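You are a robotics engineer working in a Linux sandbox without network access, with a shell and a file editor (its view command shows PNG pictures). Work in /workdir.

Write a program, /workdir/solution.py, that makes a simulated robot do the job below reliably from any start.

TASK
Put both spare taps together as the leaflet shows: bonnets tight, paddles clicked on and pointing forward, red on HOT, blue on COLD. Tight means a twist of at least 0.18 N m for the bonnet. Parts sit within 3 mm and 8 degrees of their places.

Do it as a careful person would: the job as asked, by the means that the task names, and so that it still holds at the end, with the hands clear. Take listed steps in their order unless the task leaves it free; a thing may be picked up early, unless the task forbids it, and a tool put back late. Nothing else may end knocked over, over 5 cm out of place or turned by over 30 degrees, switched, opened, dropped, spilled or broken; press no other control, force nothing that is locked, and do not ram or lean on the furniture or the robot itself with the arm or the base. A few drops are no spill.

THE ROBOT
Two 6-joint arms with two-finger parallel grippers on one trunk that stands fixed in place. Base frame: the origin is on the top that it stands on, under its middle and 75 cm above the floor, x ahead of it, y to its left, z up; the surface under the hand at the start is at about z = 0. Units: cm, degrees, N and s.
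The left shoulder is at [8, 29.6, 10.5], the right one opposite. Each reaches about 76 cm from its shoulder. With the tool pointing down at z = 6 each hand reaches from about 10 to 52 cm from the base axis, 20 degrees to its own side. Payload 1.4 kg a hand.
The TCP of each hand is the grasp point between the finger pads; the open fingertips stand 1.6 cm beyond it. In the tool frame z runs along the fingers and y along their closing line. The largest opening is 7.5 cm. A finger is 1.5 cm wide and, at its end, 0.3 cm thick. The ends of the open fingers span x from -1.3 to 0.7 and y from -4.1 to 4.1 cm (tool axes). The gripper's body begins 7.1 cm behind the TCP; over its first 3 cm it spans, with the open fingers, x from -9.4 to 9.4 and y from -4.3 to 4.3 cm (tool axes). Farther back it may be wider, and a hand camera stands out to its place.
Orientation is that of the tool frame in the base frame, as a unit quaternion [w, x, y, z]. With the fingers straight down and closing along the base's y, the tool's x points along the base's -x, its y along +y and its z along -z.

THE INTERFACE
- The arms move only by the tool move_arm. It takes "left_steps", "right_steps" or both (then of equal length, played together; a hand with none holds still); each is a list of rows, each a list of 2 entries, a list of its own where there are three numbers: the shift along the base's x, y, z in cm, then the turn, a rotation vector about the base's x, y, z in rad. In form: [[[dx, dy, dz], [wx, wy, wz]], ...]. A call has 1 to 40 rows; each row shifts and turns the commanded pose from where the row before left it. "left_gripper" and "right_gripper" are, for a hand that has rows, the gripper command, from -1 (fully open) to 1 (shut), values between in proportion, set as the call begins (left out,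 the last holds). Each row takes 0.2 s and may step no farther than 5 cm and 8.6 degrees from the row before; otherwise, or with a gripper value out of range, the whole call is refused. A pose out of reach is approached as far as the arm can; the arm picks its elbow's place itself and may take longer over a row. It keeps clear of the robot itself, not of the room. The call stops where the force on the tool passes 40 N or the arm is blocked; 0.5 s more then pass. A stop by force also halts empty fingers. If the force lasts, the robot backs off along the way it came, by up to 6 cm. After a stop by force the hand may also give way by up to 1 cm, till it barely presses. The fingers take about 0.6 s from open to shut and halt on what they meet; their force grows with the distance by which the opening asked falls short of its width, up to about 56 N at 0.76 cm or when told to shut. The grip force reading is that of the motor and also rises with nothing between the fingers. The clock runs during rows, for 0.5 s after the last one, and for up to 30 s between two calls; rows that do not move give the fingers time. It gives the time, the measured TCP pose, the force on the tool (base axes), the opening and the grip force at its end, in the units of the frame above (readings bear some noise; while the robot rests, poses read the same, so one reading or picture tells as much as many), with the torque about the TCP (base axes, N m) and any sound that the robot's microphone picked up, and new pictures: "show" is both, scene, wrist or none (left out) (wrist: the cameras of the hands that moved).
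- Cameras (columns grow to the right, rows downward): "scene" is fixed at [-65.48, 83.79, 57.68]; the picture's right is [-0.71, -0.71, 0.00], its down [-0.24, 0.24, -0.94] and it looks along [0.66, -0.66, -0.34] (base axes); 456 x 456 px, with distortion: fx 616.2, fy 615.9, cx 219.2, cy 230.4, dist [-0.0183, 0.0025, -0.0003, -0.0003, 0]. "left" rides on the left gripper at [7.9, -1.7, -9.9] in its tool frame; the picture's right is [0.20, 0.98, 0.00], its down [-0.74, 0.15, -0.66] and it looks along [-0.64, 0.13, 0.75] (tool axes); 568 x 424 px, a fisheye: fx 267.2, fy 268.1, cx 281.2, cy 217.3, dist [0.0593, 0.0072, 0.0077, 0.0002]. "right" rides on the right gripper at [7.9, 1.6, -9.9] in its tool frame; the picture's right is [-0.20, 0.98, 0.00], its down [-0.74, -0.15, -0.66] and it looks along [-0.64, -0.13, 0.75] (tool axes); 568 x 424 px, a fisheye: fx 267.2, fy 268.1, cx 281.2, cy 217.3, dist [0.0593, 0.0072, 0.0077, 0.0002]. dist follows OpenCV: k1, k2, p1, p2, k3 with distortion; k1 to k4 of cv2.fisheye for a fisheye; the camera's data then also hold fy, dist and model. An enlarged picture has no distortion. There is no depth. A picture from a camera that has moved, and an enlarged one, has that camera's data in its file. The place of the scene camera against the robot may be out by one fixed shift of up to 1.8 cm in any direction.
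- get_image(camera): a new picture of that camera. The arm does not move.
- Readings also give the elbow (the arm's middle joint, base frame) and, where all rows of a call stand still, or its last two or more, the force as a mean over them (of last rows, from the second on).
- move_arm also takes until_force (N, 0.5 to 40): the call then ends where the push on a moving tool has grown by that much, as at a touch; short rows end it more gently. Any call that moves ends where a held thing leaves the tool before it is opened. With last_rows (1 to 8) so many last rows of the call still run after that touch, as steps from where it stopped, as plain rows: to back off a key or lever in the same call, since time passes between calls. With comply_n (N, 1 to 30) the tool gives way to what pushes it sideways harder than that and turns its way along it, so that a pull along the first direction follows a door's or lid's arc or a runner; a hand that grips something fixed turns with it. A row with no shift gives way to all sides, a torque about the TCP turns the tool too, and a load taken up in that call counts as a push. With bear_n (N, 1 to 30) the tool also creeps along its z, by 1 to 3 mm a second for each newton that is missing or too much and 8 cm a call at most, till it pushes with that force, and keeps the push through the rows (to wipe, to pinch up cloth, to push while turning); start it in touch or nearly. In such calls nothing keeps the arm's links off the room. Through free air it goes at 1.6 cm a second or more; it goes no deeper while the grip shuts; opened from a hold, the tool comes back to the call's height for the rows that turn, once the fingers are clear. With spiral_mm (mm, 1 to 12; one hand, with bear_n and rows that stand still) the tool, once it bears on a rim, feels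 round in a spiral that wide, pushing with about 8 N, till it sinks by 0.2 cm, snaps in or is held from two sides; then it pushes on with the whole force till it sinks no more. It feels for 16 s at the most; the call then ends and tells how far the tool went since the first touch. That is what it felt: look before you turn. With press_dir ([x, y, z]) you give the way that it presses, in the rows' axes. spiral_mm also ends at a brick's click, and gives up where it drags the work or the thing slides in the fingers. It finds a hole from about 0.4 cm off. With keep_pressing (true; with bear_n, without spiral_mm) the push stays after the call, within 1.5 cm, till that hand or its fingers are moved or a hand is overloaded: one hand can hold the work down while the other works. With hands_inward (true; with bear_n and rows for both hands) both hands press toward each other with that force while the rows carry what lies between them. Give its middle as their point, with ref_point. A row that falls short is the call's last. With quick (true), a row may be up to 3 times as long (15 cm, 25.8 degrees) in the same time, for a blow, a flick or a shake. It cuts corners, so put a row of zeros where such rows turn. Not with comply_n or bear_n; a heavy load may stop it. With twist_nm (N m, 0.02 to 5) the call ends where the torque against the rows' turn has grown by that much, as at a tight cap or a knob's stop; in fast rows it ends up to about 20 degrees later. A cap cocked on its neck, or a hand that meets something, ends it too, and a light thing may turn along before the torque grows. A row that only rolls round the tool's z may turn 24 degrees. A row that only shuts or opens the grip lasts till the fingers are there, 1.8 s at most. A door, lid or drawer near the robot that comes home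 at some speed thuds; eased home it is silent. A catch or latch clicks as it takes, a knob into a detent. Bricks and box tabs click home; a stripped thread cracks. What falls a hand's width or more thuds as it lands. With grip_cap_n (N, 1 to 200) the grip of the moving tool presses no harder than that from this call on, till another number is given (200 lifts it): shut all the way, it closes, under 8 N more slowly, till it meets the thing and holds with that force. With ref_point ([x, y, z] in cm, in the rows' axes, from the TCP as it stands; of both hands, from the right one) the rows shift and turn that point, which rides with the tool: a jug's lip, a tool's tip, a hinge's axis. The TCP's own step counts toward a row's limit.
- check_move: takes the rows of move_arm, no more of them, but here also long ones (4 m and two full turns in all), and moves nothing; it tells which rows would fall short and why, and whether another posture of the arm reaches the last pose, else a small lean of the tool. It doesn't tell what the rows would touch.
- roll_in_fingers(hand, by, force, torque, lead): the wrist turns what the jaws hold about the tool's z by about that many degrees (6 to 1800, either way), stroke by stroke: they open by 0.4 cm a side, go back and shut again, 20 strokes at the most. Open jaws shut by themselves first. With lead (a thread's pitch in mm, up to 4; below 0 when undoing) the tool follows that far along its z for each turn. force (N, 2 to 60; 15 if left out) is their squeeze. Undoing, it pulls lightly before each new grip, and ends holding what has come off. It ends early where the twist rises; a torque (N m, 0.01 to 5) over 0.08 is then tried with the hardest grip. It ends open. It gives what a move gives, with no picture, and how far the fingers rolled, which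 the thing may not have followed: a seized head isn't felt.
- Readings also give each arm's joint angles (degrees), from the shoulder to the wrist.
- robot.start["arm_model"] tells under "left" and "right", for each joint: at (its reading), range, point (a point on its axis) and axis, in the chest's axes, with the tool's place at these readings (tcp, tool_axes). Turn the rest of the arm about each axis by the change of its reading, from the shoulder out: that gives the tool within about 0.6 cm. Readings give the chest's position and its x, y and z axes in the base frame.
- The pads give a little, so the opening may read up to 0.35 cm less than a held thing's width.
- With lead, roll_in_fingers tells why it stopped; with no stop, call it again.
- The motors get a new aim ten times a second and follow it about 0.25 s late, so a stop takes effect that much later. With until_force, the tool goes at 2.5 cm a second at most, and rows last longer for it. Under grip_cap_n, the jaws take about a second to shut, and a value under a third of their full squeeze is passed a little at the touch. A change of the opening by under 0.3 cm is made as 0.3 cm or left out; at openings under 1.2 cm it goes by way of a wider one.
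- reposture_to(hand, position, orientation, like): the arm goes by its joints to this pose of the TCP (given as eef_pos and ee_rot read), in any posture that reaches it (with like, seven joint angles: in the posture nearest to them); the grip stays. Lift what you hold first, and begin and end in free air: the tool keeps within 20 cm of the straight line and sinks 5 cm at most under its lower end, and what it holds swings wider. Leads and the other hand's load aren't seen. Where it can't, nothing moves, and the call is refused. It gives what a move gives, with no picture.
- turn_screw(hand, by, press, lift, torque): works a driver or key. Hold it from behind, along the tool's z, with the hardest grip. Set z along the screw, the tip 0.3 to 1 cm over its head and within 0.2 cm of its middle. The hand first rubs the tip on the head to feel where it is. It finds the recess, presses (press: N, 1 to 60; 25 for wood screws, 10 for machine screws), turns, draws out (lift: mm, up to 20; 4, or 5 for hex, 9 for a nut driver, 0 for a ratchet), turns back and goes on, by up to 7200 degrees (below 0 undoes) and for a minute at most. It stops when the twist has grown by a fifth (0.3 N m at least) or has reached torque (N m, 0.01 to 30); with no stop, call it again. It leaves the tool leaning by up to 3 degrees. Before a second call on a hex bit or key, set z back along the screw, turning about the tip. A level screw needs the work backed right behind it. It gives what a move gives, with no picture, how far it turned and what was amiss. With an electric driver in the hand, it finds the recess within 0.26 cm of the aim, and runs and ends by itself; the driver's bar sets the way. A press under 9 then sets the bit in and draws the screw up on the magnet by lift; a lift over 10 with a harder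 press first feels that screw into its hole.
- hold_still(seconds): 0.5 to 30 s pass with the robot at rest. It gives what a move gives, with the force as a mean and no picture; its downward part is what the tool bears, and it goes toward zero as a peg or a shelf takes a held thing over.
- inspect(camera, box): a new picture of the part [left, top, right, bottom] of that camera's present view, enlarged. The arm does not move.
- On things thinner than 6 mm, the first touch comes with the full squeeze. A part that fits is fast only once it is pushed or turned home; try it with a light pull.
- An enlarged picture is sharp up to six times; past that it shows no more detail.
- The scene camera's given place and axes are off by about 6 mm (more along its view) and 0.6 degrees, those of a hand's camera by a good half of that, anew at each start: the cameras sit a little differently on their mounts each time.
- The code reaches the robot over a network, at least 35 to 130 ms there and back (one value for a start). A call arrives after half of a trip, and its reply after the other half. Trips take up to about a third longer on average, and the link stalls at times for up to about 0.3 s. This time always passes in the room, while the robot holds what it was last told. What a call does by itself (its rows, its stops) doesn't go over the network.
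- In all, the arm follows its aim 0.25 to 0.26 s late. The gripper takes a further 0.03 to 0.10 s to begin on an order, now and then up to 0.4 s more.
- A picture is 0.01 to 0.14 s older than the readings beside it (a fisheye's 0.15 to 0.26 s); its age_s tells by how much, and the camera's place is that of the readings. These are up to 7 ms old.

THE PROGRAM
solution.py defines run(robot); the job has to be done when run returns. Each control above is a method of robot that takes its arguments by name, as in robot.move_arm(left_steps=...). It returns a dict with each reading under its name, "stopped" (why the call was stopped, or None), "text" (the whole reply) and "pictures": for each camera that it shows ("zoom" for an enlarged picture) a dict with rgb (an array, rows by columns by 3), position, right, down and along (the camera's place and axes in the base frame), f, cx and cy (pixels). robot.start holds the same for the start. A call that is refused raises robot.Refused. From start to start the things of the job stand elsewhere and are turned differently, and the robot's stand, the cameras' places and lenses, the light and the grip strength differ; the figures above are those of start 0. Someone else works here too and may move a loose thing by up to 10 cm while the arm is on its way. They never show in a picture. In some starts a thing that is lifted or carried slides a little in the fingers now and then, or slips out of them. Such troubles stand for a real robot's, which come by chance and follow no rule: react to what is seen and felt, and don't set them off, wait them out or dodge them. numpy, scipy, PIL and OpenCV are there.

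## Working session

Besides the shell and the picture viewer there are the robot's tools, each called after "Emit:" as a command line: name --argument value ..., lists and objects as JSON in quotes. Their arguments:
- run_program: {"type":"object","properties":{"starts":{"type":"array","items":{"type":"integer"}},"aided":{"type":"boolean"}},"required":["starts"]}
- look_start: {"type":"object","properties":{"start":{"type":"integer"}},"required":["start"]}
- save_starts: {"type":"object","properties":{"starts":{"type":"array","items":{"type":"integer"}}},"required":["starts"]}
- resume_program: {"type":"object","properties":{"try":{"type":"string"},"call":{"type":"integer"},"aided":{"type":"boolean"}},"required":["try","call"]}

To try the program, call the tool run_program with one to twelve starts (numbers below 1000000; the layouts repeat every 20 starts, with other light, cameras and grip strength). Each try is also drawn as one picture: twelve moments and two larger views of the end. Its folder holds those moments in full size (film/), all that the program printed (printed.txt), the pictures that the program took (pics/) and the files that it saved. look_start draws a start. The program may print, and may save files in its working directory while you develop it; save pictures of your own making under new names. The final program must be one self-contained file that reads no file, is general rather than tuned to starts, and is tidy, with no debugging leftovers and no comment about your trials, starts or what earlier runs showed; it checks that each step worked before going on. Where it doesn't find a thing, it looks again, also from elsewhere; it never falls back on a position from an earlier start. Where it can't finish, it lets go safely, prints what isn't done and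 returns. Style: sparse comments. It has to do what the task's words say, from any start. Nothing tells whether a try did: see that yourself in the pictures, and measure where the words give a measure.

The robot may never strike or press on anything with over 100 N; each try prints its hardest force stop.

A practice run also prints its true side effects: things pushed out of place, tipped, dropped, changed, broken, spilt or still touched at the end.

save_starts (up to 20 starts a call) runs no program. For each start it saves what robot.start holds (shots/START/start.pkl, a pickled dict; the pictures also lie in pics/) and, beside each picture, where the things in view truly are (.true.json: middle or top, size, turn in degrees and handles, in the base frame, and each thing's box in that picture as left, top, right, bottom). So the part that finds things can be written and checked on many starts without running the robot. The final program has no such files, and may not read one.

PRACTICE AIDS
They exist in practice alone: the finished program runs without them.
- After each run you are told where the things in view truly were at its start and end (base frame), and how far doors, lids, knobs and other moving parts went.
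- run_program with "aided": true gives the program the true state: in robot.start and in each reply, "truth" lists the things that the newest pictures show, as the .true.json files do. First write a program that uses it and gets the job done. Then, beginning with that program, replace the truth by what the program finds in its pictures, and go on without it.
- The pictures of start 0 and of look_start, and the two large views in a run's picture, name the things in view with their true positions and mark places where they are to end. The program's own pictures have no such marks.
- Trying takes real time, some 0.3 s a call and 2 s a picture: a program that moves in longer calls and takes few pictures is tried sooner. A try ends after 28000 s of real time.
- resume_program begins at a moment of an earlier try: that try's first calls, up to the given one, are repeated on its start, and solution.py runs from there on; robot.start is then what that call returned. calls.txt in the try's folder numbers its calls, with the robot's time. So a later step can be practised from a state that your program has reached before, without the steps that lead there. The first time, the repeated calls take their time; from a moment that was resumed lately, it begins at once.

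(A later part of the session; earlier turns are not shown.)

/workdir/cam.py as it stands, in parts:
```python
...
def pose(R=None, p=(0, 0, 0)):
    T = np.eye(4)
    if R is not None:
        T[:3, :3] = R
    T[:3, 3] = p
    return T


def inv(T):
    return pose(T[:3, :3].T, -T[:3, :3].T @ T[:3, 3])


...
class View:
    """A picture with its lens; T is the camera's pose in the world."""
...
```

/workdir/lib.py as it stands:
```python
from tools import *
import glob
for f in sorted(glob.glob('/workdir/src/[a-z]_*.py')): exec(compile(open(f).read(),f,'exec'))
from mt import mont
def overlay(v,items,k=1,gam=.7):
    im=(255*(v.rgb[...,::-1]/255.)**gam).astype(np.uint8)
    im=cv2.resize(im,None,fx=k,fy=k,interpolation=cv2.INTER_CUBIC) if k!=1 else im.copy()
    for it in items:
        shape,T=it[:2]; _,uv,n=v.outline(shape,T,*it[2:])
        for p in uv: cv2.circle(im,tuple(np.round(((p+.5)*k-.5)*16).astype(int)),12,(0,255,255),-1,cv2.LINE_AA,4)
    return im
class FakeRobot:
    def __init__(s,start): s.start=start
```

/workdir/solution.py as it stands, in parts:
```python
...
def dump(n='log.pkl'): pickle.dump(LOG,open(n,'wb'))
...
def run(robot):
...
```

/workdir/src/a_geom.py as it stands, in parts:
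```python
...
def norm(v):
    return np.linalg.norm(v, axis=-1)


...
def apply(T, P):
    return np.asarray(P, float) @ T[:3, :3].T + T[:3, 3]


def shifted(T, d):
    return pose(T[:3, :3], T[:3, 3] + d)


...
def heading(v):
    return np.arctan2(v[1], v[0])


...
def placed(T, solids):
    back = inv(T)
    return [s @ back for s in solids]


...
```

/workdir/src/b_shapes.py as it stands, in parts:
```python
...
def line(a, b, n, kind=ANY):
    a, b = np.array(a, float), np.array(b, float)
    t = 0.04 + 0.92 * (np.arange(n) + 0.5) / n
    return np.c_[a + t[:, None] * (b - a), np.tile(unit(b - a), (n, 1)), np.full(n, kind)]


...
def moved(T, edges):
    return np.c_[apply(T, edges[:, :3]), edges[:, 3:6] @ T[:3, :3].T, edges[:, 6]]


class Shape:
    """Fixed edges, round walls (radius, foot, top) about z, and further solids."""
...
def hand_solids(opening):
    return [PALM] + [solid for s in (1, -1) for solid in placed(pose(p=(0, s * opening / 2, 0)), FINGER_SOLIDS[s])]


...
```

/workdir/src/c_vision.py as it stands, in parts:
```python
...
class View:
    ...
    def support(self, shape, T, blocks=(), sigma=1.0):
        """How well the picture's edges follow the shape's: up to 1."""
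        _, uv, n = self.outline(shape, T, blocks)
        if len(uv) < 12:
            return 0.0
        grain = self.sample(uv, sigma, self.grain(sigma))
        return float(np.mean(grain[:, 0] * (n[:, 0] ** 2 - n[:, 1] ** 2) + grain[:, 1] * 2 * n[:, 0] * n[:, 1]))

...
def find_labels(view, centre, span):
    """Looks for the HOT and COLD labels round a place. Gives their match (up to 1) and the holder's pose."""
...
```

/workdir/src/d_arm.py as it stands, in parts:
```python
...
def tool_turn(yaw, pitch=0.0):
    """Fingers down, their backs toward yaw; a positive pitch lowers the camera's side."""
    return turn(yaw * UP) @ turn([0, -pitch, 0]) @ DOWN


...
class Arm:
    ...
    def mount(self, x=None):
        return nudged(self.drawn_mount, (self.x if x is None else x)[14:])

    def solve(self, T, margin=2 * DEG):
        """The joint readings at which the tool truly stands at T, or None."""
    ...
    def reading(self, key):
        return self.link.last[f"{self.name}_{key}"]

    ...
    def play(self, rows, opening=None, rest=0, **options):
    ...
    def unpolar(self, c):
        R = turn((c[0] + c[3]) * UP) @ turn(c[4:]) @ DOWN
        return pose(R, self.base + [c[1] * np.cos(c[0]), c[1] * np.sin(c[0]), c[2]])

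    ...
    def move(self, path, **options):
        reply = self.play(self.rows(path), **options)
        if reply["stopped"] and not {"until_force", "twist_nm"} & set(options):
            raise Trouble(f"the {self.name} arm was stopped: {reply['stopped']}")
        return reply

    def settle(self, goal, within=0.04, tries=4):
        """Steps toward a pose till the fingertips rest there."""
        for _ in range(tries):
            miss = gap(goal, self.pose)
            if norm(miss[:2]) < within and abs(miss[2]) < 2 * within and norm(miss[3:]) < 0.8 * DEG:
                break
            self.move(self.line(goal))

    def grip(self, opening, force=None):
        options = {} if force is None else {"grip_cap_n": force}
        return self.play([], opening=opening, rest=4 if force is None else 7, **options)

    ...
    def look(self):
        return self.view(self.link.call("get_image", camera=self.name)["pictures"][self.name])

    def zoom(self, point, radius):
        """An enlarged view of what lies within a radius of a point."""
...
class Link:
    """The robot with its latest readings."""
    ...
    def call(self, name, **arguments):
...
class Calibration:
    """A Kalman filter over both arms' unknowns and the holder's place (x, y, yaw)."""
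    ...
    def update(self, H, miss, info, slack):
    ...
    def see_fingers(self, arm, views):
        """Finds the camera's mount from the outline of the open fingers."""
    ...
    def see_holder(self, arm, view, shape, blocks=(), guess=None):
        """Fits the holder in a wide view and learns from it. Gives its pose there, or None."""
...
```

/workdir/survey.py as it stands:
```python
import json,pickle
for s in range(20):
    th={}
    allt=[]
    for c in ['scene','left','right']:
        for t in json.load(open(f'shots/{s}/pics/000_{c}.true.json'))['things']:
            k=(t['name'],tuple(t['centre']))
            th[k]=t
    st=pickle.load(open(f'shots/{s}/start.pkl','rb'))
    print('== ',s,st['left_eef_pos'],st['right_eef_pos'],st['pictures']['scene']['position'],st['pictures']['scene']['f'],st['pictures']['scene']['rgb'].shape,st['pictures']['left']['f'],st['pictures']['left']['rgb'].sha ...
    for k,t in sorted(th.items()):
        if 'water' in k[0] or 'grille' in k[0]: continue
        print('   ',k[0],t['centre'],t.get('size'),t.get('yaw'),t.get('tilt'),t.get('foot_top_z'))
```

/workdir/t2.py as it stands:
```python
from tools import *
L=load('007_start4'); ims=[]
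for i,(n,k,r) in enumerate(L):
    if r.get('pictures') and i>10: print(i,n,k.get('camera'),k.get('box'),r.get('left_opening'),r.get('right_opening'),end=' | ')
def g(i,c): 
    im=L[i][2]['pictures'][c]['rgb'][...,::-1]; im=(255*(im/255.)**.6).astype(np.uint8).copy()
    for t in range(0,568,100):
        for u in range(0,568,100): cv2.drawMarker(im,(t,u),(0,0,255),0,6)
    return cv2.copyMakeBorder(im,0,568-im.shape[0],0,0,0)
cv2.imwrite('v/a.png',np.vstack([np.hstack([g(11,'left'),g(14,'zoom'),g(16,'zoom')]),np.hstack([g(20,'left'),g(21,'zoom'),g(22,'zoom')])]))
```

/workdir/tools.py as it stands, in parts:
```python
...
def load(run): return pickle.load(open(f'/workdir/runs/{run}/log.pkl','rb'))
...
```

```bash
cd /workdir; python3 survey.py | head -70; ls shots/0 shots/0/pics; cat shots/0/pics/000_left.true.json | head -60; cat base0.py; cat t3.py
```

```text
==  0 [30.02, 24.18, 13.14] [39.76, -29.75, 13.12] [-65.48  83.79  57.68] 616.2 (456, 456, 3) 267.2 (424, 568, 3) [-0.01, 0.0, 10.49]
    blue paddle [32.2, 28.6, 1.3] [3.4, 5.9, 1.6] 77.0 0 [0.5, 2.1]
    bonnet [30.0, -13.0, 1.8] [3.3, 3.3, 2.6] -90.0 0 [0.5, 3.1]
    bonnet [33.1, 17.1, 1.8] [3.3, 3.3, 2.6] 162.0 0 [0.5, 3.1]
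    leaflet [53.0, -31.2, 13.3] [42.0, 19.3, 26.5] -90.0 0 [0.0, 26.5]
    red paddle [30.0, -22.1, 1.3] [3.4, 5.9, 1.6] -12.0 0 [0.5, 2.1]
    seal cup [18.1, -0.6, 1.5] [1.9, 1.9, 2.0] 68.0 0 [0.5, 2.5]
    seal cup [24.5, -17.3, 1.5] [1.9, 1.9, 2.0] 142.0 0 [0.5, 2.5]
    spring [17.8, 3.2, 1.2] [1.2, 1.2, 1.4] 103.0 0 [0.5, 1.9]
    spring [26.6, 31.7, 0.6] [1.2, 1.2, 1.4] -180.0 90 [-0.2, 1.4]
    tap holder [28.5, 2.0, 3.8] [20.0, 10.0, 6.6] -90.0 0 [0.5, 7.1]
    tap kit board [28.5, 2.0, 0.7] [58.0, 25.0, 1.4] -90.0 0 [0.0, 1.4]
    valve stem [16.6, -15.8, 2.7] [1.7, 1.7, 4.4] -138.0 0 [0.5, 4.9]
    valve stem [17.2, 34.0, 2.2] [1.7, 1.7, 4.4] -167.0 0 [0.0, 4.4]
==  1 [30.02, 24.23, 13.16] [39.83, -29.76, 13.09] [-26.42 -47.13  77.68] 407.0 (456, 456, 3) 267.2 (424, 568, 3) [-0.01, -0.01, 10.52]
    blue paddle [29.6, 31.8, 1.1] [3.4, 5.9, 1.6] -109.0 7 [0.0, 2.3]
    bonnet [30.0, 17.0, 1.8] [3.3, 3.3, 2.6] -90.0 0 [0.5, 3.1]
    bonnet [32.9, -14.3, 1.8] [3.3, 3.3, 2.6] 103.0 0 [0.5, 3.1]
    leaflet [59.9, -22.1, 13.3] [42.0, 19.3, 26.5] -95.0 0 [0.0, 26.5]
    red paddle [26.2, -24.1, 1.3] [3.4, 5.9, 1.6] 62.0 0 [0.5, 2.1]
    seal cup [17.1, -15.4, 1.5] [1.9, 1.9, 2.0] 72.0 0 [0.5, 2.5]
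    seal cup [17.9, 10.1, 1.5] [1.9, 1.9, 2.0] 33.0 0 [0.5, 2.5]
    spring [18.7, 5.1, 1.2] [1.2, 1.2, 1.4] 0.0 0 [0.5, 1.9]
    spring [25.2, 22.7, 1.2] [1.2, 1.2, 1.4] -24.0 0 [0.5, 1.9]
    tap holder [28.5, 2.0, 3.8] [20.0, 10.0, 6.6] -90.0 0 [0.5, 7.1]
    tap kit board [28.5, 2.0, 0.7] [58.0, 25.0, 1.4] -90.0 0 [0.0, 1.4]
    valve stem [15.5, 22.0, 2.2] [1.7, 1.7, 4.4] -56.0 0 [0.0, 4.4]
    valve stem [20.3, -9.2, 2.7] [1.7, 1.7, 4.4] 86.0 0 [0.5, 4.9]
==  2 [29.34, 37.6, 13.13] [39.81, -29.75, 13.13] [ -4.05  -0.98 111.58] 425.0 (456, 456, 3) 267.2 (424, 568, 3) [0.0, -0.01, 10.5]
    blue paddle [33.7, 21.0, 1.1] [3.4, 5.9, 1.6] 179.0 7 [0.0, 2.3]
    bonnet [29.4, 9.5, 1.8] [3.3, 3.3, 2.6] -63.0 0 [0.5, 3.1]
    bonnet [30.9, -26.4, 1.8] [3.3, 3.3, 2.6] 119.0 0 [0.5, 3.1]
    drip tray [48.2, 30.2, 1.9] [22.7, 7.4, 2.3] -92.0 0 [0.7, 3.0]
    leaflet [57.7, -34.6, 13.3] [42.0, 19.3, 26.5] -89.0 0 [0.0, 26.5]
    red paddle [19.3, -9.5, 1.3] [3.4, 5.9, 1.6] -146.0 0 [0.5, 2.1]
    seal cup [19.8, 2.9, 1.5] [1.9, 1.9, 2.0] -84.0 0 [0.5, 2.5]
    seal cup [33.1, -33.8, 1.5] [1.9, 1.9, 2.0] 33.0 0 [0.5, 2.5]
    spring [19.1, 18.8, 1.2] [1.2, 1.2, 1.4] -95.0 0 [0.5, 1.9]
    tap holder [28.5, -8.0, 3.8] [20.0, 10.0, 6.6] -90.0 0 [0.5, 7.1]
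    tap kit board [28.5, -8.0, 0.7] [58.0, 25.0, 1.4] -90.0 0 [0.0, 1.4]
    valve stem [16.9, 24.3, 2.2] [1.7, 1.7, 4.4] 155.0 0 [0.0, 4.4]
    valve stem [26.6, -33.7, 2.7] [1.7, 1.7, 4.4] 8.0 0 [0.5, 4.9]
==  3 [29.34, 37.58, 13.56] [39.93, -29.74, 13.1] [-16.88  -6.99 145.13] 564.1 (456, 456, 3) 267.2 (424, 568, 3) [0.02, 0.01, 10.52]
    blue paddle [22.1, 27.0, 0.8] [3.4, 5.9, 1.6] 103.0 0 [0.0, 1.6]
    bonnet [31.7, 9.0, 1.8] [3.3, 3.3, 2.6] -49.0 0 [0.5, 3.1]
    bonnet [32.4, -22.5, 1.8] [3.3, 3.3, 2.6] 144.0 0 [0.5, 3.1]
    drip tray [48.2, 30.2, 1.9] [22.7, 7.4, 2.3] -92.0 0 [0.7, 3.0]
    leaflet [55.6, -36.2, 13.3] [42.0, 19.3, 26.5] -90.0 0 [0.0, 26.5]
    red paddle [28.5, -33.4, 1.3] [3.4, 5.9, 1.6] 25.0 0 [0.5, 2.1]
    seal cup [16.6, 3.3, 1.5] [1.9, 1.9, 2.0] 173.0 0 [0.5, 2.5]
    seal cup [17.9, -6.8, 1.5] [1.9, 1.9, 2.0] 36.0 0 [0.5, 2.5]
    spring [23.8, 13.1, 1.2] [1.2, 1.2, 1.4] -54.0 0 [0.5, 1.9]
    spring [31.0, -27.5, 1.2] [1.2, 1.2, 1.4] -21.0 0 [0.5, 1.9]
    tap holder [28.5, -8.0, 3.8] [20.0, 10.0, 6.6] -90.0 0 [0.5, 7.1]
    valve stem [22.1, -21.4, 2.7] [1.7, 1.7, 4.4] 104.0 0 [0.5, 4.9]
    valve stem [39.7, 24.4, 2.2] [1.7, 1.7, 4.4] -44.0 0 [0.0, 4.4]
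==  4 [29.34, 37.63, 12.91] [39.95, -29.73, 13.06] [-0.12 84.06 40.36] 562.8 (456, 456, 3) 267.2 (424, 568, 3) [0.01, 0.01, 10.49]
    blue paddle [29.7, 21.7, 1.2] [3.4, 5.9, 1.6] -113.0 7 [0.0, 2.3]
    bonnet [30.0, -23.0, 1.8] [3.3, 3.3, 2.6] -90.0 0 [0.5, 3.1]
    bonnet [30.9, 9.9, 1.8] [3.3, 3.3, 2.6] -85.0 0 [0.5, 3.1]
    drip tray [48.2, 30.2, 1.9] [22.7, 7.4, 2.3] -92.0 0 [0.7, 3.0]
    leaflet [55.6, -30.6, 13.3] [42.0, 19.3, 26.5] -99.0 0 [0.0, 26.5]
    red paddle [32.0, -32.1, 1.3] [3.4, 5.9, 1.6] -175.0 0 [0.5, 2.1]
    seal cup [18.0, 3.0, 1.5] [1.9, 1.9, 2.0] 77.0 0 [0.5, 2.5]
    seal cup [25.9, -23.4, 1.5] [1.9, 1.9, 2.0] 179.0 0 [0.5, 2.5]
    spring [16.9, 14.2, 1.2] [1.2, 1.2, 1.4] -64.0 0 [0.5, 1.9]
    spring [22.0, -29.0, 1.2] [1.2, 1.2, 1.4] -23.0 0 [0.5, 1.9]
    tap holder [28.5, -8.0, 3.8] [20.0, 10.0, 6.6] -90.0 0 [0.5, 7.1]
    tap kit board [28.5, -8.0, 0.7] [58.0, 25.0, 1.4] -90.0 0 [0.0, 1.4]
    valve stem [18.3, 25.9, 2.2] [1.7, 1.7, 4.4] 88.0 0 [0.0, 4.4]
shots/0:
pics
start.pkl

shots/0/pics:
000_left.json
000_left.png
000_left.true.json
000_right.json
000_right.png
000_right.true.json
000_scene.json
000_scene.png
000_scene.true.json
{"time_s": 0.0, "things": [{"name": "seal cup", "centre": [18.1, -0.6, 1.5], "size": [1.9, 1.9, 2.0], "yaw": 68.0, "tilt": 0, "foot_top_z": [0.5, 2.5], "box": [0, -41, 7, -30]}, {"name": "valve stem", "centre": [17.2, 34.0, 2.2], "size": [1.7, 1.7, 4.4], "yaw": -167.0, "tilt": 0, "foot_top_z": [0.0, 4.4], "box": [416, -25, 467, 11]}, {"name": "spring", "centre": [26.6, 31.7, 0.6], "size": [1.2, 1.2, 1.4], "yaw": -180.0, "tilt": 90, "foot_top_z": [-0.2, 1.4], "box": [357, 82, 379, 101]}, {"name": "seal cup", "centre": [24.5, -17.3, 1.5], "size": [1.9, 1.9, 2.0], "yaw": 142.0, "tilt": 0, "foot_top_z": [0.5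, 2.5]}, {"name": "valve stem", "centre": [16.6, -15.8, 2.7], "size": [1.7, 1.7, 4.4], "yaw": -138.0, "tilt": 0, "foot_top_z": [0.5, 4.9]}, {"name": "spring", "centre": [17.8, 3.2, 1.2], "size": [1.2, 1.2, 1.4], "yaw": 103.0, "tilt": 0, "foot_top_z": [0.5, 1.9], "box": [2, -71, 49, -29]}, {"name": "bonnet", "centre": [33.1, 17.1, 1.8], "size": [3.3, 3.3, 2.6], "yaw": 162.0, "tilt": 0, "foot_top_z": [0.5, 3.1], "box": [161, 114, 209, 165]}, {"name": "red paddle", "centre": [30.0, -22.1, 1.3], "size": [3.4, 5.9, 1.6], "yaw": -12.0, "tilt": 0, "foot_top_z": [0.5, 2.1]}, {"name": "bonnet", "centre": [30.0, -13.0, 1.8], "size": [3.3, 3.3, 2.6], "yaw": -90.0, "tilt": 0, "foot_top_z": [0.5, 3.1]}, {"name": "blue paddle", "centre": [32.2, 28.6, 1.3], "size": [3.4, 5.9, 1.6], "yaw": 77.0, "tilt": 0, "foot_top_z": [0.5, 2.1], "box": [289, 113, 343, 174]}, {"name": "leaflet", "centre": [53.0, -31.2, 13.3], "size": [42.0, 19.3, 26.5], "yaw": -90.0, "tilt": 0, "foot_top_z": [0.0, 26.5], "box": [-53, 175, 78, 410]}, {"name": "blue cold water paddle", "centre": [45.0, 34.8, 20.0], "handles": [[43.3, 34.8, 19.8]], "moves": "turns", "axis": [-0.04, -1.0, 0.0], "pivot": [48.0, 34.7, 20.8], "now": -0.0, "shut_open": [0.0, 20.0], "box": [342, 395, 410, 435]}, {"name": "tap holder", "centre": [28.5, 2.0, 3.8], "size": [20.0, 10.0, 6.6], "yaw": -90.0, "tilt": 0, "foot_top_z": [0.5, 7.1], "box": [-52, -35, 166, 168]}, {"name": "tap kit board", "centre": [28.5, 2.0, 0.7], "size": [58.0, 25.0, 1.4], "yaw": -90.0, "tilt": 0, "foot_top_z": [0.0, 1.4], "box": [-54, -111, 432, 216]}, {"name": "drip tray grille", "centre": [48.2, 40.2, 2.8], "size": [21.7, 6.4, 0.4], "yaw": -92.0, "tilt": 0, "foot_top_z": [2.6, 2.9], "box": [285, 256, 432, 290]}, {"name": "red hot water paddle", "centre": [45.4, 45.1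, 20.0], "handles": [[43.7, 45.1, 19.8]], "moves": "turns", "axis": [-0.04, -1.0, 0.0], "pivot": [48.4, 44.9, 20.8], "now": -0.0, "shut_open": [0.0, 20.0], "box": [427, 369, 490, 419]}]}import numpy as np, cv2, pickle, os, time
from scipy.spatial.transform import Rotation as Rot
np.set_printoptions(precision=3,suppress=True,linewidth=200)
def q2R(q): return Rot.from_quat([q[1],q[2],q[3],q[0]]).as_matrix()
DOWN=np.diag([-1.,1,-1])
def rz(d): return Rot.from_euler('z',d,degrees=True).as_matrix()
def ry(d): return Rot.from_euler('y',d,degrees=True).as_matrix()
def rx(d): return Rot.from_euler('x',d,degrees=True).as_matrix()
LOG=[]
class B:
    def __init__(s,robot):
        s.r=robot; s.last=robot.start; LOG.append(('start',{},robot.start))
    def call(s,name,**k):
        r=getattr(s.r,name)(**k)
        if 'left_eef_pos' in r: s.last=r
        LOG.append((name,k,r)); return r
    def pose(s,h): return np.array(s.last[h+'_eef_pos']),q2R(s.last[h+'_ee_rot'])
    def rel(s,h,d,w=(0,0,0),n=None,still=0,grip=None,**k):
        d=np.array(d,float);w=np.array(w,float)
        if n is None: n=int(max(1,np.ceil(np.linalg.norm(d)/3),np.ceil(np.linalg.norm(w)/0.12)))
        rows=[[list(d/n),list(w/n)]]*n+[[[0,0,0],[0,0,0]]]*still
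        k[h+'_steps']=rows
        if grip is not None: k[h+'_gripper']=grip
        return s.call('move_arm',**k)
    def go(s,h,p,R,**k):
        p0,R0=s.pose(h)
        return s.rel(h,np.array(p)-p0,Rot.from_matrix(R@R0.T).as_rotvec(),**k)
    def show(s,h,t=''):
        r=s.last;p,R=s.pose(h)
        print(t,r['time_s'],p,np.degrees(Rot.from_matrix(R@DOWN.T).as_rotvec()),r[h+'_contact_force'],r[h+'_joint angles'],r[h+'_opening'],r['stopped'])
    def zoom(s,h,P,half,pic=None):
        p,R=s.pose(h)
        c=s.r.start['pictures'][h]
        p0,R0=np.array(s.r.start[h+'_eef_pos']),q2R(s.r.start[h+'_ee_rot'])
        C=np.array([c['right'],c['down'],c['along']]).T
        C=R@R0.T@C; o=p+R@R0.T@(c['position']-p0)
        v=C.T@(np.array(P)-o); rr=np.hypot(v[0],v[1]); th=np.arctan2(rr,v[2]); k=c['dist']
        td=th*(1+k[0]*th**2+k[1]*th**4+k[2]*th**6+k[3]*th**8)
        u=c['cx']+c['f']*td*v[0]/rr; w=c['cy']+c['fy']*td*v[1]/rr
        u=np.clip(u,half,568-half);w=np.clip(w,half,424-half)
        return s.call('inspect',camera=h,box=[int(u-half),int(w-half),int(u+half),int(w+half)])
def dump(n='log.pkl'): pickle.dump(LOG,open(n,'wb'))
from lib import *
import time
for run in ('005_start0','005_start1'):
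    L=load(run); link=Link(FakeRobot(L[0][2])); arms=[Arm(link,h) for h in SIDE]; cal=Calibration(arms)
    shape=Shape([LABELS,BOARD]+[moved(pose(p=t),BORE) for t in TAPS.values()],solids=HOLDER_SOLIDS[1:])
    for a in arms: print(cal.see_fingers(a,[a.view(a.lens)]),a.x[14:])
    n={a:0 for a in arms}; first=True
    for nm,k,r in L[1:]:
        link.last.update(r)
        if nm!='move_arm' or not r['pictures']: continue
        h=list(r['pictures'])[0]; a=arms[h=='right']; v=a.view(r['pictures'][h]); g=None; t0=time.time()
        if n[a]<2:
            m,g=find_labels(v,(28,0),(8,25)); print('match',m,g[:3,3],time.time()-t0)
            if first: cal.place=np.r_[g[:2,3],0]; first=False
        n[a]+=1; before=inv(v.T)@cal.holder; tool=inv(a.mount())
        T=cal.see_holder(a,v,shape,guess=g)
        if T is None: print('fail'); continue
        e=gap(inv(before)@tool,inv(inv(v.T)@T)@tool)
        if n[a]<8 or n[a]%6==0: print(h,n[a],round(v.support(shape,T),2),e[:3]*10,e[3:]/DEG,cal.place,round(time.time()-t0,2))
    T=a.pose; print(a.solve(T)-a.joints, arms[0].solve(arms[0].pose)-arms[0].joints)Traceback (most recent call last):
  File "/workdir/survey.py", line 13, in <module>
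    print('   ',k[0],t['centre'],t.get('size'),t.get('yaw'),t.get('tilt'),t.get('foot_top_z'))
    ~~~~~^^^^^^^^^^^^^^^^^^^^^^^^^^^^^^^^^^^^^^^^^^^^^^^^^^^^^^^^^^^^^^^^^^^^^^^^^^^^^^^^^^^^^
BrokenPipeError: [Errno 32] Broken pipe
```

View /workdir/start0/pics/000_scene.png

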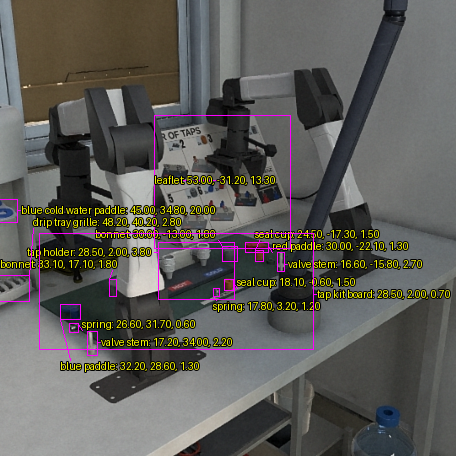

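```bash
cd /workdir; df -h . | tail -1; du -sh runs; mkdir -p old exp; mv cam.py fing.py fing2.py geo1.py geo2.* kc1.py kc2.py kin.py mont.py t1.py t2.py old/ 
cat > dev.py <<'EOF'

# ---------------------------------------------------------------- DEV
import pickle, time, traceback
np.set_printoptions(precision=3, suppress=True, linewidth=200)
LOG = []
def _pack(reply):
    r = dict(reply); pics = {}
    for k, p in (r.get("pictures") or {}).items():
        p = dict(p); p["png"] = cv2.imencode(".png", np.ascontiguousarray(p.pop("rgb")), [cv2.IMWRITE_PNG_COMPRESSION, 1])[1]; pics[k] = p
    r["pictures"] = pics
    return r
_call = Link.call
def _logged(self, name, **k):
    if not LOG: LOG.append(("start", {}, _pack(self.robot.start)))
    try:
        r = _call(self, name, **k)
    except Trouble as e:
        LOG.append(("refused", k, {"why": str(e), "pictures": {}})); raise
    LOG.append((name, k, _pack(r)))
    return r
Link.call = _logged
def note(tag, **k):
    LOG.append(("note", dict(k, tag=tag), {"pictures": {}}))
_view = Arm.view
def _noted(self, picture, T=None):
    v = _view(self, picture, T)
    if picture is not self.lens:
        v.index = len(LOG) - 1
        LOG[-1][2]["view"] = dict(arm=self.name, T=v.T.copy(), tool=self.pose, x=self.x.copy(), opening=self.opening, q=self.joints, read=self.read_pose)
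    return v
Arm.view = _noted
def dev_run(body, robot):
    t0 = time.time(); c0 = time.process_time()
    try:
        body(robot)
    except Exception:
        traceback.print_exc(file=__import__("sys").stdout)
    finally:
        print("real", round(time.time() - t0), "cpu", round(time.process_time() - c0), "calls", len(LOG))
        pickle.dump(LOG, open("log.pkl", "wb"))
EOF
cat > build.py <<'EOF'
import sys,glob
s=''.join(open(f).read() for f in sorted(glob.glob('/workdir/src/[a-z]_*.py')))
if len(sys.argv)>1:
    s+=open('/workdir/dev.py').read()
    if sys.argv[1]!='dev': s+='\n'+open(sys.argv[1]).read()
    s+='\n_run = run\ndef run(robot): dev_run(_run, robot)\n'
compile(s,'solution.py','exec'); open('/workdir/solution.py','w').write(s); print(s.count('\n'),'lines')
EOF
cat >> lib.py <<'EOF'
class Log(list):
    def __init__(s,run):
        d=glob.glob(f'/workdir/runs/{run}*')[0] if not run.startswith('/') else run
        s.dir=d; super().__init__(pickle.load(open(d+'/log.pkl','rb')))
    def pic(s,i,key=None):
        ps=s[i][2]['pictures']; p=dict(ps[key] if key else list(ps.values())[0])
        if 'rgb' not in p: p['rgb']=cv2.imdecode(p['png'],1)
        return p
    def view(s,i):
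        m=s[i][2]['view']; v=View(s.pic(i),m['T'].copy(),placed(m['tool'],hand_solids(m['opening']))); v.tool=m['tool']; v.meta=m; v.index=i; return v
    def views(s): return [i for i,e in enumerate(s) if 'view' in e[2]]
    def notes(s,tag=None): return [(i,e[1]) for i,e in enumerate(s) if e[0]=='note' and (tag is None or e[1]['tag']==tag)]
    def start(s):
        r=dict(s[0][2]); r['pictures']={k:s.pic(0,k) for k in r['pictures']}; return r
def bgr(v,gam=.7): return (255*(v.rgb[...,::-1]/255.)**gam).astype(np.uint8)
def tag(im,t):
    im=np.ascontiguousarray(im); cv2.putText(im,str(t),(4,20),0,.7,(0,255,255),2); return im
EOF
cat > t4.py <<'EOF'
from lib import *
import time
S=pickle.load(open('shots/0/start.pkl','rb')); link=Link(FakeRobot(S)); a=Arm(link,'left')
print(np.degrees(a.range).T, a.points)
t0=time.time();n=0
for pitch in (-20,0,15,30):
  for roll in (0,90):
    out=[]
    for r in range(8,56,3):
        zs=[z for z in range(0,30) if a.solve(pose(tool_turn((-30+roll)*DEG,pitch*DEG),a.base+[r*np.cos(-30*DEG),r*np.sin(-30*DEG),z])) is not None]; n+=30
        out.append(f'{r}:{zs[0]}-{zs[-1]}' if zs else f'{r}:-')
    print(pitch,roll,' '.join(out))
print((time.time()-t0)/n)
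EOF
python3 t4.py
```

```text
/dev/vda        252G  1.7G   80G   2% /
201M	runs
[[-148.  -88.    2.  -88.    2. -118.]
 [ 173.  118.  175.   88.  178.  118.]] [[ 5.99 30.    6.4 ]
 [ 7.95 29.6  10.49]
 [ 9.66 29.26 36.84]
 [34.38 24.26 37.17]
 [38.27 23.48 29.77]
 [34.4  24.24 26.24]]
-20 0 8:0-10 11:0-11 14:0-11 17:0-11 20:0-10 23:0-9 26:0-8 29:0-6 32:0-4 35:0-1 38:- 41:- 44:- 47:- 50:- 53:-
-20 90 8:0-9 11:0-11 14:0-13 17:0-14 20:0-15 23:0-16 26:0-16 29:0-16 32:0-16 35:0-15 38:0-14 41:0-12 44:0-10 47:0-6 50:0-1 53:-
0 0 8:0-12 11:0-14 14:0-15 17:0-16 20:0-17 23:0-17 26:0-16 29:0-16 32:0-15 35:0-13 38:0-12 41:0-9 44:0-6 47:0-0 50:- 53:-
0 90 8:0-10 11:0-12 14:0-14 17:0-15 20:0-16 23:0-16 26:0-17 29:0-17 32:0-16 35:0-15 38:0-14 41:0-12 44:0-10 47:0-7 50:0-3 53:-
15 0 8:- 11:0-17 14:0-19 17:0-21 20:0-22 23:0-22 26:0-23 29:0-23 32:0-22 35:0-21 38:0-20 41:0-19 44:0-16 47:0-13 50:0-9 53:0-2
15 90 8:0-8 11:0-11 14:0-13 17:0-14 20:0-15 23:0-16 26:0-16 29:0-16 32:0-16 35:0-15 38:0-14 41:0-12 44:0-10 47:0-7 50:0-2 53:-
30 0 8:- 11:- 14:0-24 17:0-26 20:0-28 23:0-29 26:0-29 29:0-29 32:0-29 35:0-29 38:0-28 41:0-27 44:0-25 47:0-23 50:0-20 53:0-16
30 90 8:- 11:0-8 14:0-10 17:0-12 20:0-13 23:0-14 26:0-14 29:0-14 32:0-14 35:0-13 38:0-12 41:0-11 44:0-8 47:0-5 50:0-1 53:-
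0.0027912338574727375
```

```bash
cd /workdir; cat > exp/common.py <<'EOF'
HOLDER = Shape([LABELS, BOARD] + [moved(pose(p=t), BORE) for t in TAPS.values()], solids=HOLDER_SOLIDS[1:])
class X:
    def __init__(s, robot):
        s.link = Link(robot); s.arms = [Arm(s.link, h) for h in SIDE]; s.cal = Calibration(s.arms); s.found = False; s.seen = {a: 0 for a in s.arms}; s.truth = {}
        s.keep(robot.start)
    def keep(s, r):
        t = r.get("truth") or []
        if isinstance(t, dict): t = sum((v["things"] if isinstance(v, dict) else v for v in t.values()), [])
        for th in t:
            s.truth.setdefault(th["name"], [])
            if not any(norm(np.array(o["centre"]) - th["centre"]) < 1.5 for o in s.truth[th["name"]]): s.truth[th["name"]].append(th)
    def fingers(s):
        for a in s.arms:
            zs = [a.zoom(apply(a.pose, (0, k * 3.75, 0.3)), 2.4) for k in (1, -1)]
            print(a.name, "fingers", s.cal.see_fingers(a, [a.view(a.lens)] + zs), a.x[14:])
    def learn(s, a):
        v = a.look(); s.keep(s.link.last); g = None
        if s.seen[a] < 2:
            m, g = find_labels(v, (28, 0), (8, 25))
            if m < 0.5: print(a.name, "no labels", m); return v
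            if not s.found: s.cal.place = np.r_[g[:2, 3], 0]; s.found = True
        before = inv(v.T) @ s.cal.holder; tool = inv(a.mount())
        T = s.cal.see_holder(a, v, HOLDER, guess=g)
        if T is None: print(a.name, "holder fit failed"); return v
        s.seen[a] += 1; e = gap(inv(before) @ tool, inv(inv(v.T) @ T) @ tool)
        print(a.name, "holder", round(v.support(HOLDER, T), 2), e[:3] * 10, e[3:] / DEG, s.cal.place)
        LOG[v.index][2]["view"].update(T=v.T.copy(), tool=a.pose, x=a.x.copy(), holder=T)
        return v
    def go(s, a, goal, z=13.0, **k):
        p = a.pose; path = []
        if p[2, 3] < z - 0.5: path = a.line(shifted(p, (z - p[2, 3]) * UP)); p = path[-1]
        over = shifted(goal, max(0, z - goal[2, 3]) * UP)
        path += a.arc(p, over)
        if goal[2, 3] < z: path += a.arc(over, goal)
        r = a.move(path, **k)
        if "short" in r["text"]: print(r["text"][:400])
        return r
    def at(s, a, swing, r, z, roll=0, pitch=0):
        return a.unpolar(np.r_[-a.side * swing * DEG, r, z, -a.side * roll * DEG, 0, -pitch * DEG, 0])
    def park(s, a): s.go(a, s.at(a, -15, 20, 14))
    def survey(s, zooms=False):
        for a in s.arms:
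            for c in ((45, 21, 16.5), (10, 21, 16.5), (30, 24, 14, 40), (55, 25, 14, -45), (-25, 21, 16.5)):
                s.go(a, s.at(a, *c)); s.learn(a)
                if zooms and len(c) == 3:
                    for b in ([84, 10, 284, 210], [284, 10, 484, 210]):
                        a.view(s.link.call("inspect", camera=a.name, box=b)["pictures"]["zoom"])
    def state(s, a, t=""):
        T = a.pose
        print(t, a.name, "t", s.link.last["time_s"], T[:3, 3], "lean", (T[:3, 2] + UP)[:2] / DEG, "F", a.reading("contact_force"), "M", a.reading("wrist_torque"), "open", a.opening, a.reading("finger_force"), s.link.last["stopped"])
EOF
cat > exp/e1_.py <<'EOF'
def run(robot):
    x = X(robot); print(type(robot.start["truth"]), str(robot.start["truth"])[:300]); x.fingers(); x.survey(True)
    print({k: [t["centre"] for t in v] for k, v in x.truth.items()})
    for kind, zg, force, op in (("seal cup", 2.3, 6, 4.0), ("valve stem", 4.7, 15, 3.5), ("spring", 2.2, 5, 3.5), ("bonnet", 2.6, 20, 5.5)):
        opts = [(abs(np.hypot(*(np.array(t["centre"]) - a.base)[:2]) - 22) + (20 if t["centre"][0] < 22 and abs(t["centre"][1] - x.cal.place[1]) < 13 else 0), i, a, t) for i, t in enumerate(x.truth[kind]) for a in x.arms if t["tilt"] == 0]
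        _, _, a, t = min(opts, key=lambda o: o[0])
        c = np.array(t["centre"]); foot = t["foot_top_z"][0]; c[2] = foot
        yaw = heading(c - a.base); note("part", kind=kind, at=c.copy(), arm=a.name)
        G = pose(tool_turn(yaw), c + (zg - 0.5) * UP)
        for dyaw, h in ((50, 5), (-50, 5), (0, 5)):
            H = pose(tool_turn(yaw + dyaw * DEG), c + (zg - 0.5 + h) * UP)
            x.go(a, H, z=9 if dyaw != 50 else 13); x.learn(a); a.zoom(c + UP * t["size"][2] / 2, 2.6)
        a.play([], opening=op, rest=2); a.move(a.line(G)); a.settle(G); x.state(a, "at"); a.zoom(c + UP * t["size"][2] / 2, 2.4)
        r = a.grip(0, force); x.state(a, "grip"); a.zoom(c + UP * t["size"][2] / 2, 2.4)
        a.move(a.line(shifted(G, 5 * UP))); x.state(a, "lift"); a.zoom(c + UP * (5 + t["size"][2] / 2), 2.4)
        a.move(a.line(shifted(G, 0.05 * UP))); a.grip(op); a.move(a.line(shifted(G, 6 * UP))); a.grip(7.5); x.park(a)
    for kind in ("red paddle", "blue paddle"):
        t = x.truth[kind][0]; c = np.array(t["centre"]); a = min(x.arms, key=lambda a: norm(a.base - c)); note("part", kind=kind, at=c.copy(), arm=a.name, yaw=t["yaw"])
        yaw = heading(c - a.base)
        for dyaw, pitch, z in ((80, 0, 7), (30, 0, 7), (-30, 0, 7), (-80, 0, 7), (0, 30, 7)):
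            x.go(a, pose(tool_turn(yaw + dyaw * DEG, pitch * DEG), (*c[:2], z)), z=11); x.learn(a); a.zoom(c, 3.8)
        x.park(a)
EOF
cat exp/common.py exp/e1_.py > exp/cur.py; python3 build.py exp/cur.py
```

```text
794 lines
```

Emit:
run_program --starts '[1,4]' --aided true

```text
start 1: the program ran to its end; ended at 230 s after 164 calls; force stops 0; side effects: none; picture: runs/008_start1/film.png
truly, at the start (base frame, cm): seal cup middle [17.9, 10.1, 1.5], turned 33.0 degrees; valve stem middle [15.5, 22.0, 2.2], turned -56.0 degrees; spring middle [25.2, 22.7, 1.2], turned -24.0 degrees; seal cup middle [17.1, -15.4, 1.5], turned 72.0 degrees; valve stem middle [20.3, -9.2, 2.7], turned 86.0 degrees; spring middle [18.7, 5.1, 1.2], turned 0.0 degrees; bonnet middle [30.0, 17.0, 1.8], turned -90.0 degrees; red paddle middle [26.2, -24.1, 1.3], turned 62.0 degrees; bonnet middle [32.9, -14.3, 1.8], turned 103.0 degrees; blue paddle middle [29.6, 31.8, 1.1], turned -109.0 degrees; blue cold water paddle middle [45.0, 34.8, 20.0], turned to -0.0 degrees (shut 0.0, open 20.0); leaflet middle [59.9, -22.1, 13.3], turned -95.0 degrees; tap holder middle [28.5, 2.0, 3.8], turned -90.0 degrees; tap kit board middle [28.5, 2.0, 0.7], turned -90.0 degrees; drip tray grille middle [48.2, 40.2, 2.8], turned -92.0 degrees; red hot water paddle middle [45.4, 45.1, 20.0], turned to -0.0 degrees (shut 0.0, open 20.0)
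truly, at the end (base frame, cm): seal cup middle [17.9, 10.1, 1.5], turned 33.0 degrees; valve stem middle [15.5, 22.0, 2.2], turned -56.0 degrees; spring middle [25.1, 22.8, 1.2], turned -24.0 degrees; seal cup middle [17.4, -15.9, 1.5], turned 73.0 degrees; valve stem middle [20.3, -9.2, 2.7], turned 86.0 degrees; spring middle [18.7, 5.1, 1.2], turned 0.0 degrees; bonnet middle [30.0, 17.2, 1.8], turned -90.0 degrees; red paddle middle [26.2, -24.1, 1.3], turned 62.0 degrees; bonnet middle [32.9, -14.3, 1.8], turned 103.0 degrees; blue paddle middle [29.6, 31.8, 1.1], turned -109.0 degrees; blue cold water paddle middle [45.0, 34.8, 20.0], turned to -0.0 degrees (shut 0.0, open 20.0); red hot water paddle middle [45.4, 45.1, 20.0], turned to -0.0 degrees (shut 0.0, open 20.0); drip tray grille middle [48.2, 40.2, 2.8], turned -92.0 degrees; drip tray middle [48.2, 40.2, 1.9], turned -92.0 degrees; dispenser plug middle [37.0, -62.5, 18.0], turned 180.0 degrees; tap holder middle [28.5, 2.0, 3.8], turned -90.0 degrees
truly, parts that move: blue cold water paddle turns from 0 (shut) to 20 (open) degrees: -0 at the start, -0 to -0 on the way, -0 at the end; red hot water paddle turns from 0 (shut) to 20 (open) degrees: -0 at the start, -0 to -0 on the way, -0 at the end
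.003]
at left t 90.9 [15.47  21.981  7.223] lean [ 0.022 -0.273] F [0.0, 0.3, 0.3] M [0.04, 0.03, -0.01] open 3.5 0.0 None
grip left t 94.9 [15.43  21.941  7.195] lean [-0.147 -0.088] F [-1.0, -0.4, -0.3] M [-0.01, -0.01, 0.01] open 0.0 3.7 None
lift left t 96.1 [15.716 22.018  8.999] lean [-0.114 -0.073] F [-1.2, 0.2, -1.0] M [-0.03, -0.04, 0.01] open 0.0 3.7 None
left holder 0.87 [ 0.436  2.288 -1.101] [ 0.052  0.243 -0.27 ] [27.742  2.24   0.002]
left holder 0.78 [-1.153 -1.262 -0.667] [ 0.155  0.482 -0.176] [27.747  2.258  0.002]
left holder 0.91 [ 0.672 -0.373  0.03 ] [0.001 0.065 0.104] [27.747  2.26   0.002]
at left t 124.8 [25.162 22.691  2.155] lean [-0.13   0.074] F [-0.5, -0.3, -0.5] M [0.01, -0.01, -0.02] open 3.61 0.1 None
grip left t 128.8 [25.211 22.719  2.216] lean [-0.133  0.072] F [0.1, -0.2, 0.1] M [0.01, 0.02, 0.0] open 1.1 19.8 None
lift left t 130.5 [25.333 22.777  7.094] lean [-0.119 -0.249] F [-0.1, -1.1, -1.8] M [-0.03, 0.0, 0.0] open 1.1 19.6 None
left holder 0.85 [-2.02   1.743 -0.608] [ 0.032  0.108 -0.267] [27.753  2.282  0.002]
left holder 0.86 [-1.114 -0.15  -0.239] [ 0.142  0.42  -0.095] [27.752  2.293  0.002]
left holder 0.9 [-0.461  0.046  0.506] [0.011 0.051 0.035] [27.753  2.294  0.002]
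at left t 158.9 [30.012 17.003  2.618] lean [-0.154  0.041] F [1.3, -0.3, 1.0] M [-0.02, -0.03, -0.03] open 5.41 0.0 None
grip left t 162.3 [29.913 17.033  2.557] lean [-0.429 -0.126] F [0.7, -0.1, 1.2] M [-0.01, -0.03, 0.02] open 3.22 20.4 None
lift left t 164.0 [30.132 16.892  7.461] lean [ 0.014 -0.204] F [-0.6, 0.3, -1.1] M [-0.04, -0.03, 0.04] open 3.22 20.3 None
right holder 0.95 [-2.24   0.521 -2.699] [-0.016 -0.467  0.041] [27.756  2.273  0.002]
right holder 0.88 [ 1.555  1.416 -0.371] [ 0.235 -0.316 -0.021] [27.771  2.249  0.002]
right holder 0.98 [-0.207 -2.661 -0.537] [-0.353  0.287  0.277] [27.792  2.261  0.003]
right holder 0.91 [-1.111 -2.311 -1.059] [0.031 0.277 0.654] [27.818  2.242  0.004]
right holder 0.95 [ 1.043 -0.543 -2.73 ] [ 0.541 -0.134 -0.318] [27.865  2.245  0.005]
left holder 0.75 [-1.007  2.263 -1.324] [-0.192  0.176 -0.45 ] [27.883  2.284  0.005]
left holder 0.81 [-0.488  1.024 -0.155] [ 0.15   0.138 -0.333] [27.883  2.286  0.005]
left holder 0.86 [ 0.619 -1.418  0.32 ] [ 0.203 -0.394 -0.121] [27.871  2.31   0.005]
left holder 0.68 [-2.897 -1.465 -1.315] [ 0.084 -0.053  0.135] [27.86   2.336  0.006]
left holder 0.8 [-1.448  0.699 -0.563] [ 0.009 -0.217 -0.069] [27.864  2.332  0.006]
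real 380 cpu 10 calls 171

start 4: the program ran to its end; ended at 201 s after 155 calls; force stops 0; side effects: dropping top3 was pushed out of place; picture: runs/008_start4/film.png
truly, at the start (base frame, cm): seal cup middle [18.0, 3.0, 1.5], turned 77.0 degrees; valve stem middle [18.3, 25.9, 2.2], turned 88.0 degrees; spring middle [16.9, 14.2, 1.2], turned -64.0 degrees; seal cup middle [25.9, -23.4, 1.5], turned 179.0 degrees; spring middle [22.0, -29.0, 1.2], turned -23.0 degrees; bonnet middle [30.9, 9.9, 1.8], turned -85.0 degrees; red paddle middle [32.0, -32.1, 1.3], turned -175.0 degrees; bonnet middle [30.0, -23.0, 1.8], turned -90.0 degrees; blue paddle middle [29.7, 21.7, 1.2], turned -113.0 degrees; leaflet middle [55.6, -30.6, 13.3], turned -99.0 degrees; blue cold water paddle middle [45.0, 24.8, 20.0], turned to -0.0 degrees (shut 0.0, open 20.0); drip tray grille middle [48.2, 30.2, 2.8], turned -92.0 degrees; drip tray middle [48.2, 30.2, 1.9], turned -92.0 degrees; tap holder middle [28.5, -8.0, 3.8], turned -90.0 degrees; tap kit board middle [28.5, -8.0, 0.7], turned -90.0 degrees; water dispenser middle [59.0, 29.7, 19.3], turned -92.0 degrees
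truly, at the end (base frame, cm): seal cup middle [18.0, 3.0, 1.5], turned 77.0 degrees; valve stem middle [18.3, 25.9, 2.2], turned 88.0 degrees; spring middle [16.9, 14.2, 1.2], turned -64.0 degrees; seal cup middle [25.9, -23.4, 1.5], turned 179.0 degrees; valve stem middle [19.3, -14.5, 2.7], turned 178.0 degrees; spring middle [22.0, -29.0, 1.2], turned -23.0 degrees; bonnet middle [30.9, 9.9, 1.8], turned -85.0 degrees; red paddle middle [32.0, -32.1, 1.3], turned -175.0 degrees; bonnet middle [29.1, -23.9, 1.8], turned -97.0 degrees; blue paddle middle [29.7, 21.7, 1.1], turned -113.0 degrees; blue cold water paddle middle [45.0, 24.7, 20.0], turned to -0.0 degrees (shut 0.0, open 20.0); drip tray grille middle [48.2, 30.1, 2.8], turned -92.0 degrees; red hot water paddle middle [45.4, 35.0, 20.0], turned to -0.0 degrees (shut 0.0, open 20.0); drip tray middle [48.2, 30.1, 1.9], turned -92.0 degrees; leaflet middle [55.6, -30.6, 13.3], turned -99.0 degrees; tap holder middle [28.5, -8.0, 3.8], turned -90.0 degrees
truly, parts that move: blue cold water paddle turns from 0 (shut) to 20 (open) degrees: -0 at the start, -0 to -0 on the way, -0 at the end; red hot water paddle turns from 0 (shut) to 20 (open) degrees: -0 at the start, -0 to -0 on the way, -0 at the end
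251 25.906  5.776] lean [-0.19  -0.082] F [12.7, -2.5, 13.2] M [0.68, 2.73, -0.02] open 0.0 45.8 None
lift left t 88.7 [18.391 25.842  8.907] lean [ 0.088 -0.236] F [0.5, 0.1, -1.3] M [-0.01, -0.04, -0.03] open 0.0 46.2 None
left no labels 0.4047054052352905
left no labels 0.04718407616019249
left no labels 0.009136413224041462
at left t 117.0 [16.881 14.195  2.201] lean [ 0.276 -0.186] F [-0.7, 0.4, -0.3] M [0.0, 0.03, -0.01] open 3.63 0.1 None
grip left t 121.1 [16.997 14.194  2.238] lean [ 0.277 -0.177] F [1.0, 0.5, 0.5] M [0.02, 0.02, 0.0] open 0.0 10.2 None
lift left t 122.6 [16.855 14.251  7.132] lean [0.105 0.238] F [0.0, 0.3, -0.6] M [0.0, -0.01, 0.01] open 0.0 10.5 None
right holder 0.89 [-1.13   0.351  0.374] [-0.065 -0.083 -0.171] [26.411 -8.084  0.015]
right holder 0.95 [-1.139  0.197 -0.114] [-0.237  0.061 -0.204] [26.413 -8.054  0.015]
right holder 0.96 [-0.555 -1.389  0.596] [-0.226  0.077  0.256] [26.405 -8.043  0.016]
at right t 152.8 [ 30.068 -22.994   2.581] lean [0.088 0.282] F [-1.8, -0.4, 0.1] M [0.0, 0.02, -0.03] open 5.4 0.0 None
grip right t 158.1 [ 30.118 -22.979   2.598] lean [0.282 0.548] F [0.0, 0.4, -0.5] M [-0.01, 0.02, -0.04] open 0.07 0.0 None
lift right t 159.6 [ 29.908 -22.992   7.496] lean [-0.14  0.09] F [0.9, 0.2, -0.2] M [-0.02, -0.02, -0.01] open 0.07 0.2 None
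right holder 0.84 [-1.502  1.238 -0.833] [ 0.049 -0.024 -0.053] [26.377 -8.065  0.016]
right holder 0.97 [-0.839  0.939 -0.632] [-0.254 -0.153 -0.277] [26.35  -8.055  0.016]
right holder 0.97 [-1.078 -0.219 -1.022] [-0.123  0.218  0.071] [26.356 -8.038  0.015]
right holder 0.93 [-1.68  -1.151 -1.904] [0.069 0.213 0.082] [26.397 -8.068  0.015]
right holder 0.98 [-2.698 -0.267 -1.344] [-0.432 -0.02   0.122] [26.397 -8.016  0.016]
left no labels 8.914104910218157e-06
Traceback (most recent call last):
  File "solution.py", line 713, in dev_run
    body(robot)
    ~~~~^^^^^^^
  File "solution.py", line 790, in run
    x.go(a, pose(tool_turn(yaw + dyaw * DEG, pitch * DEG), (*c[:2], z)), z=11); x.learn(a); a.zoom(c, 3.8)
    ~~~~^^^^^^^^^^^^^^^^^^^^^^^^^^^^^^^^^^^^^^^^^^^^^^^^^^^^^^^^^^^^^^^^^^^^^^
  File "solution.py", line 754, in go
    r = a.move(path, **k)
  File "solution.py", line 555, in move
    raise Trouble(f"the {self.name} arm was stopped: {reply['stopped']}")
<run_path>.Trouble: the left arm was stopped: stopped in row 15 (left hand): the arm was blocked (forearm on something outside); the commanded pose is now the measured one
real 329 cpu 9 calls 162
```

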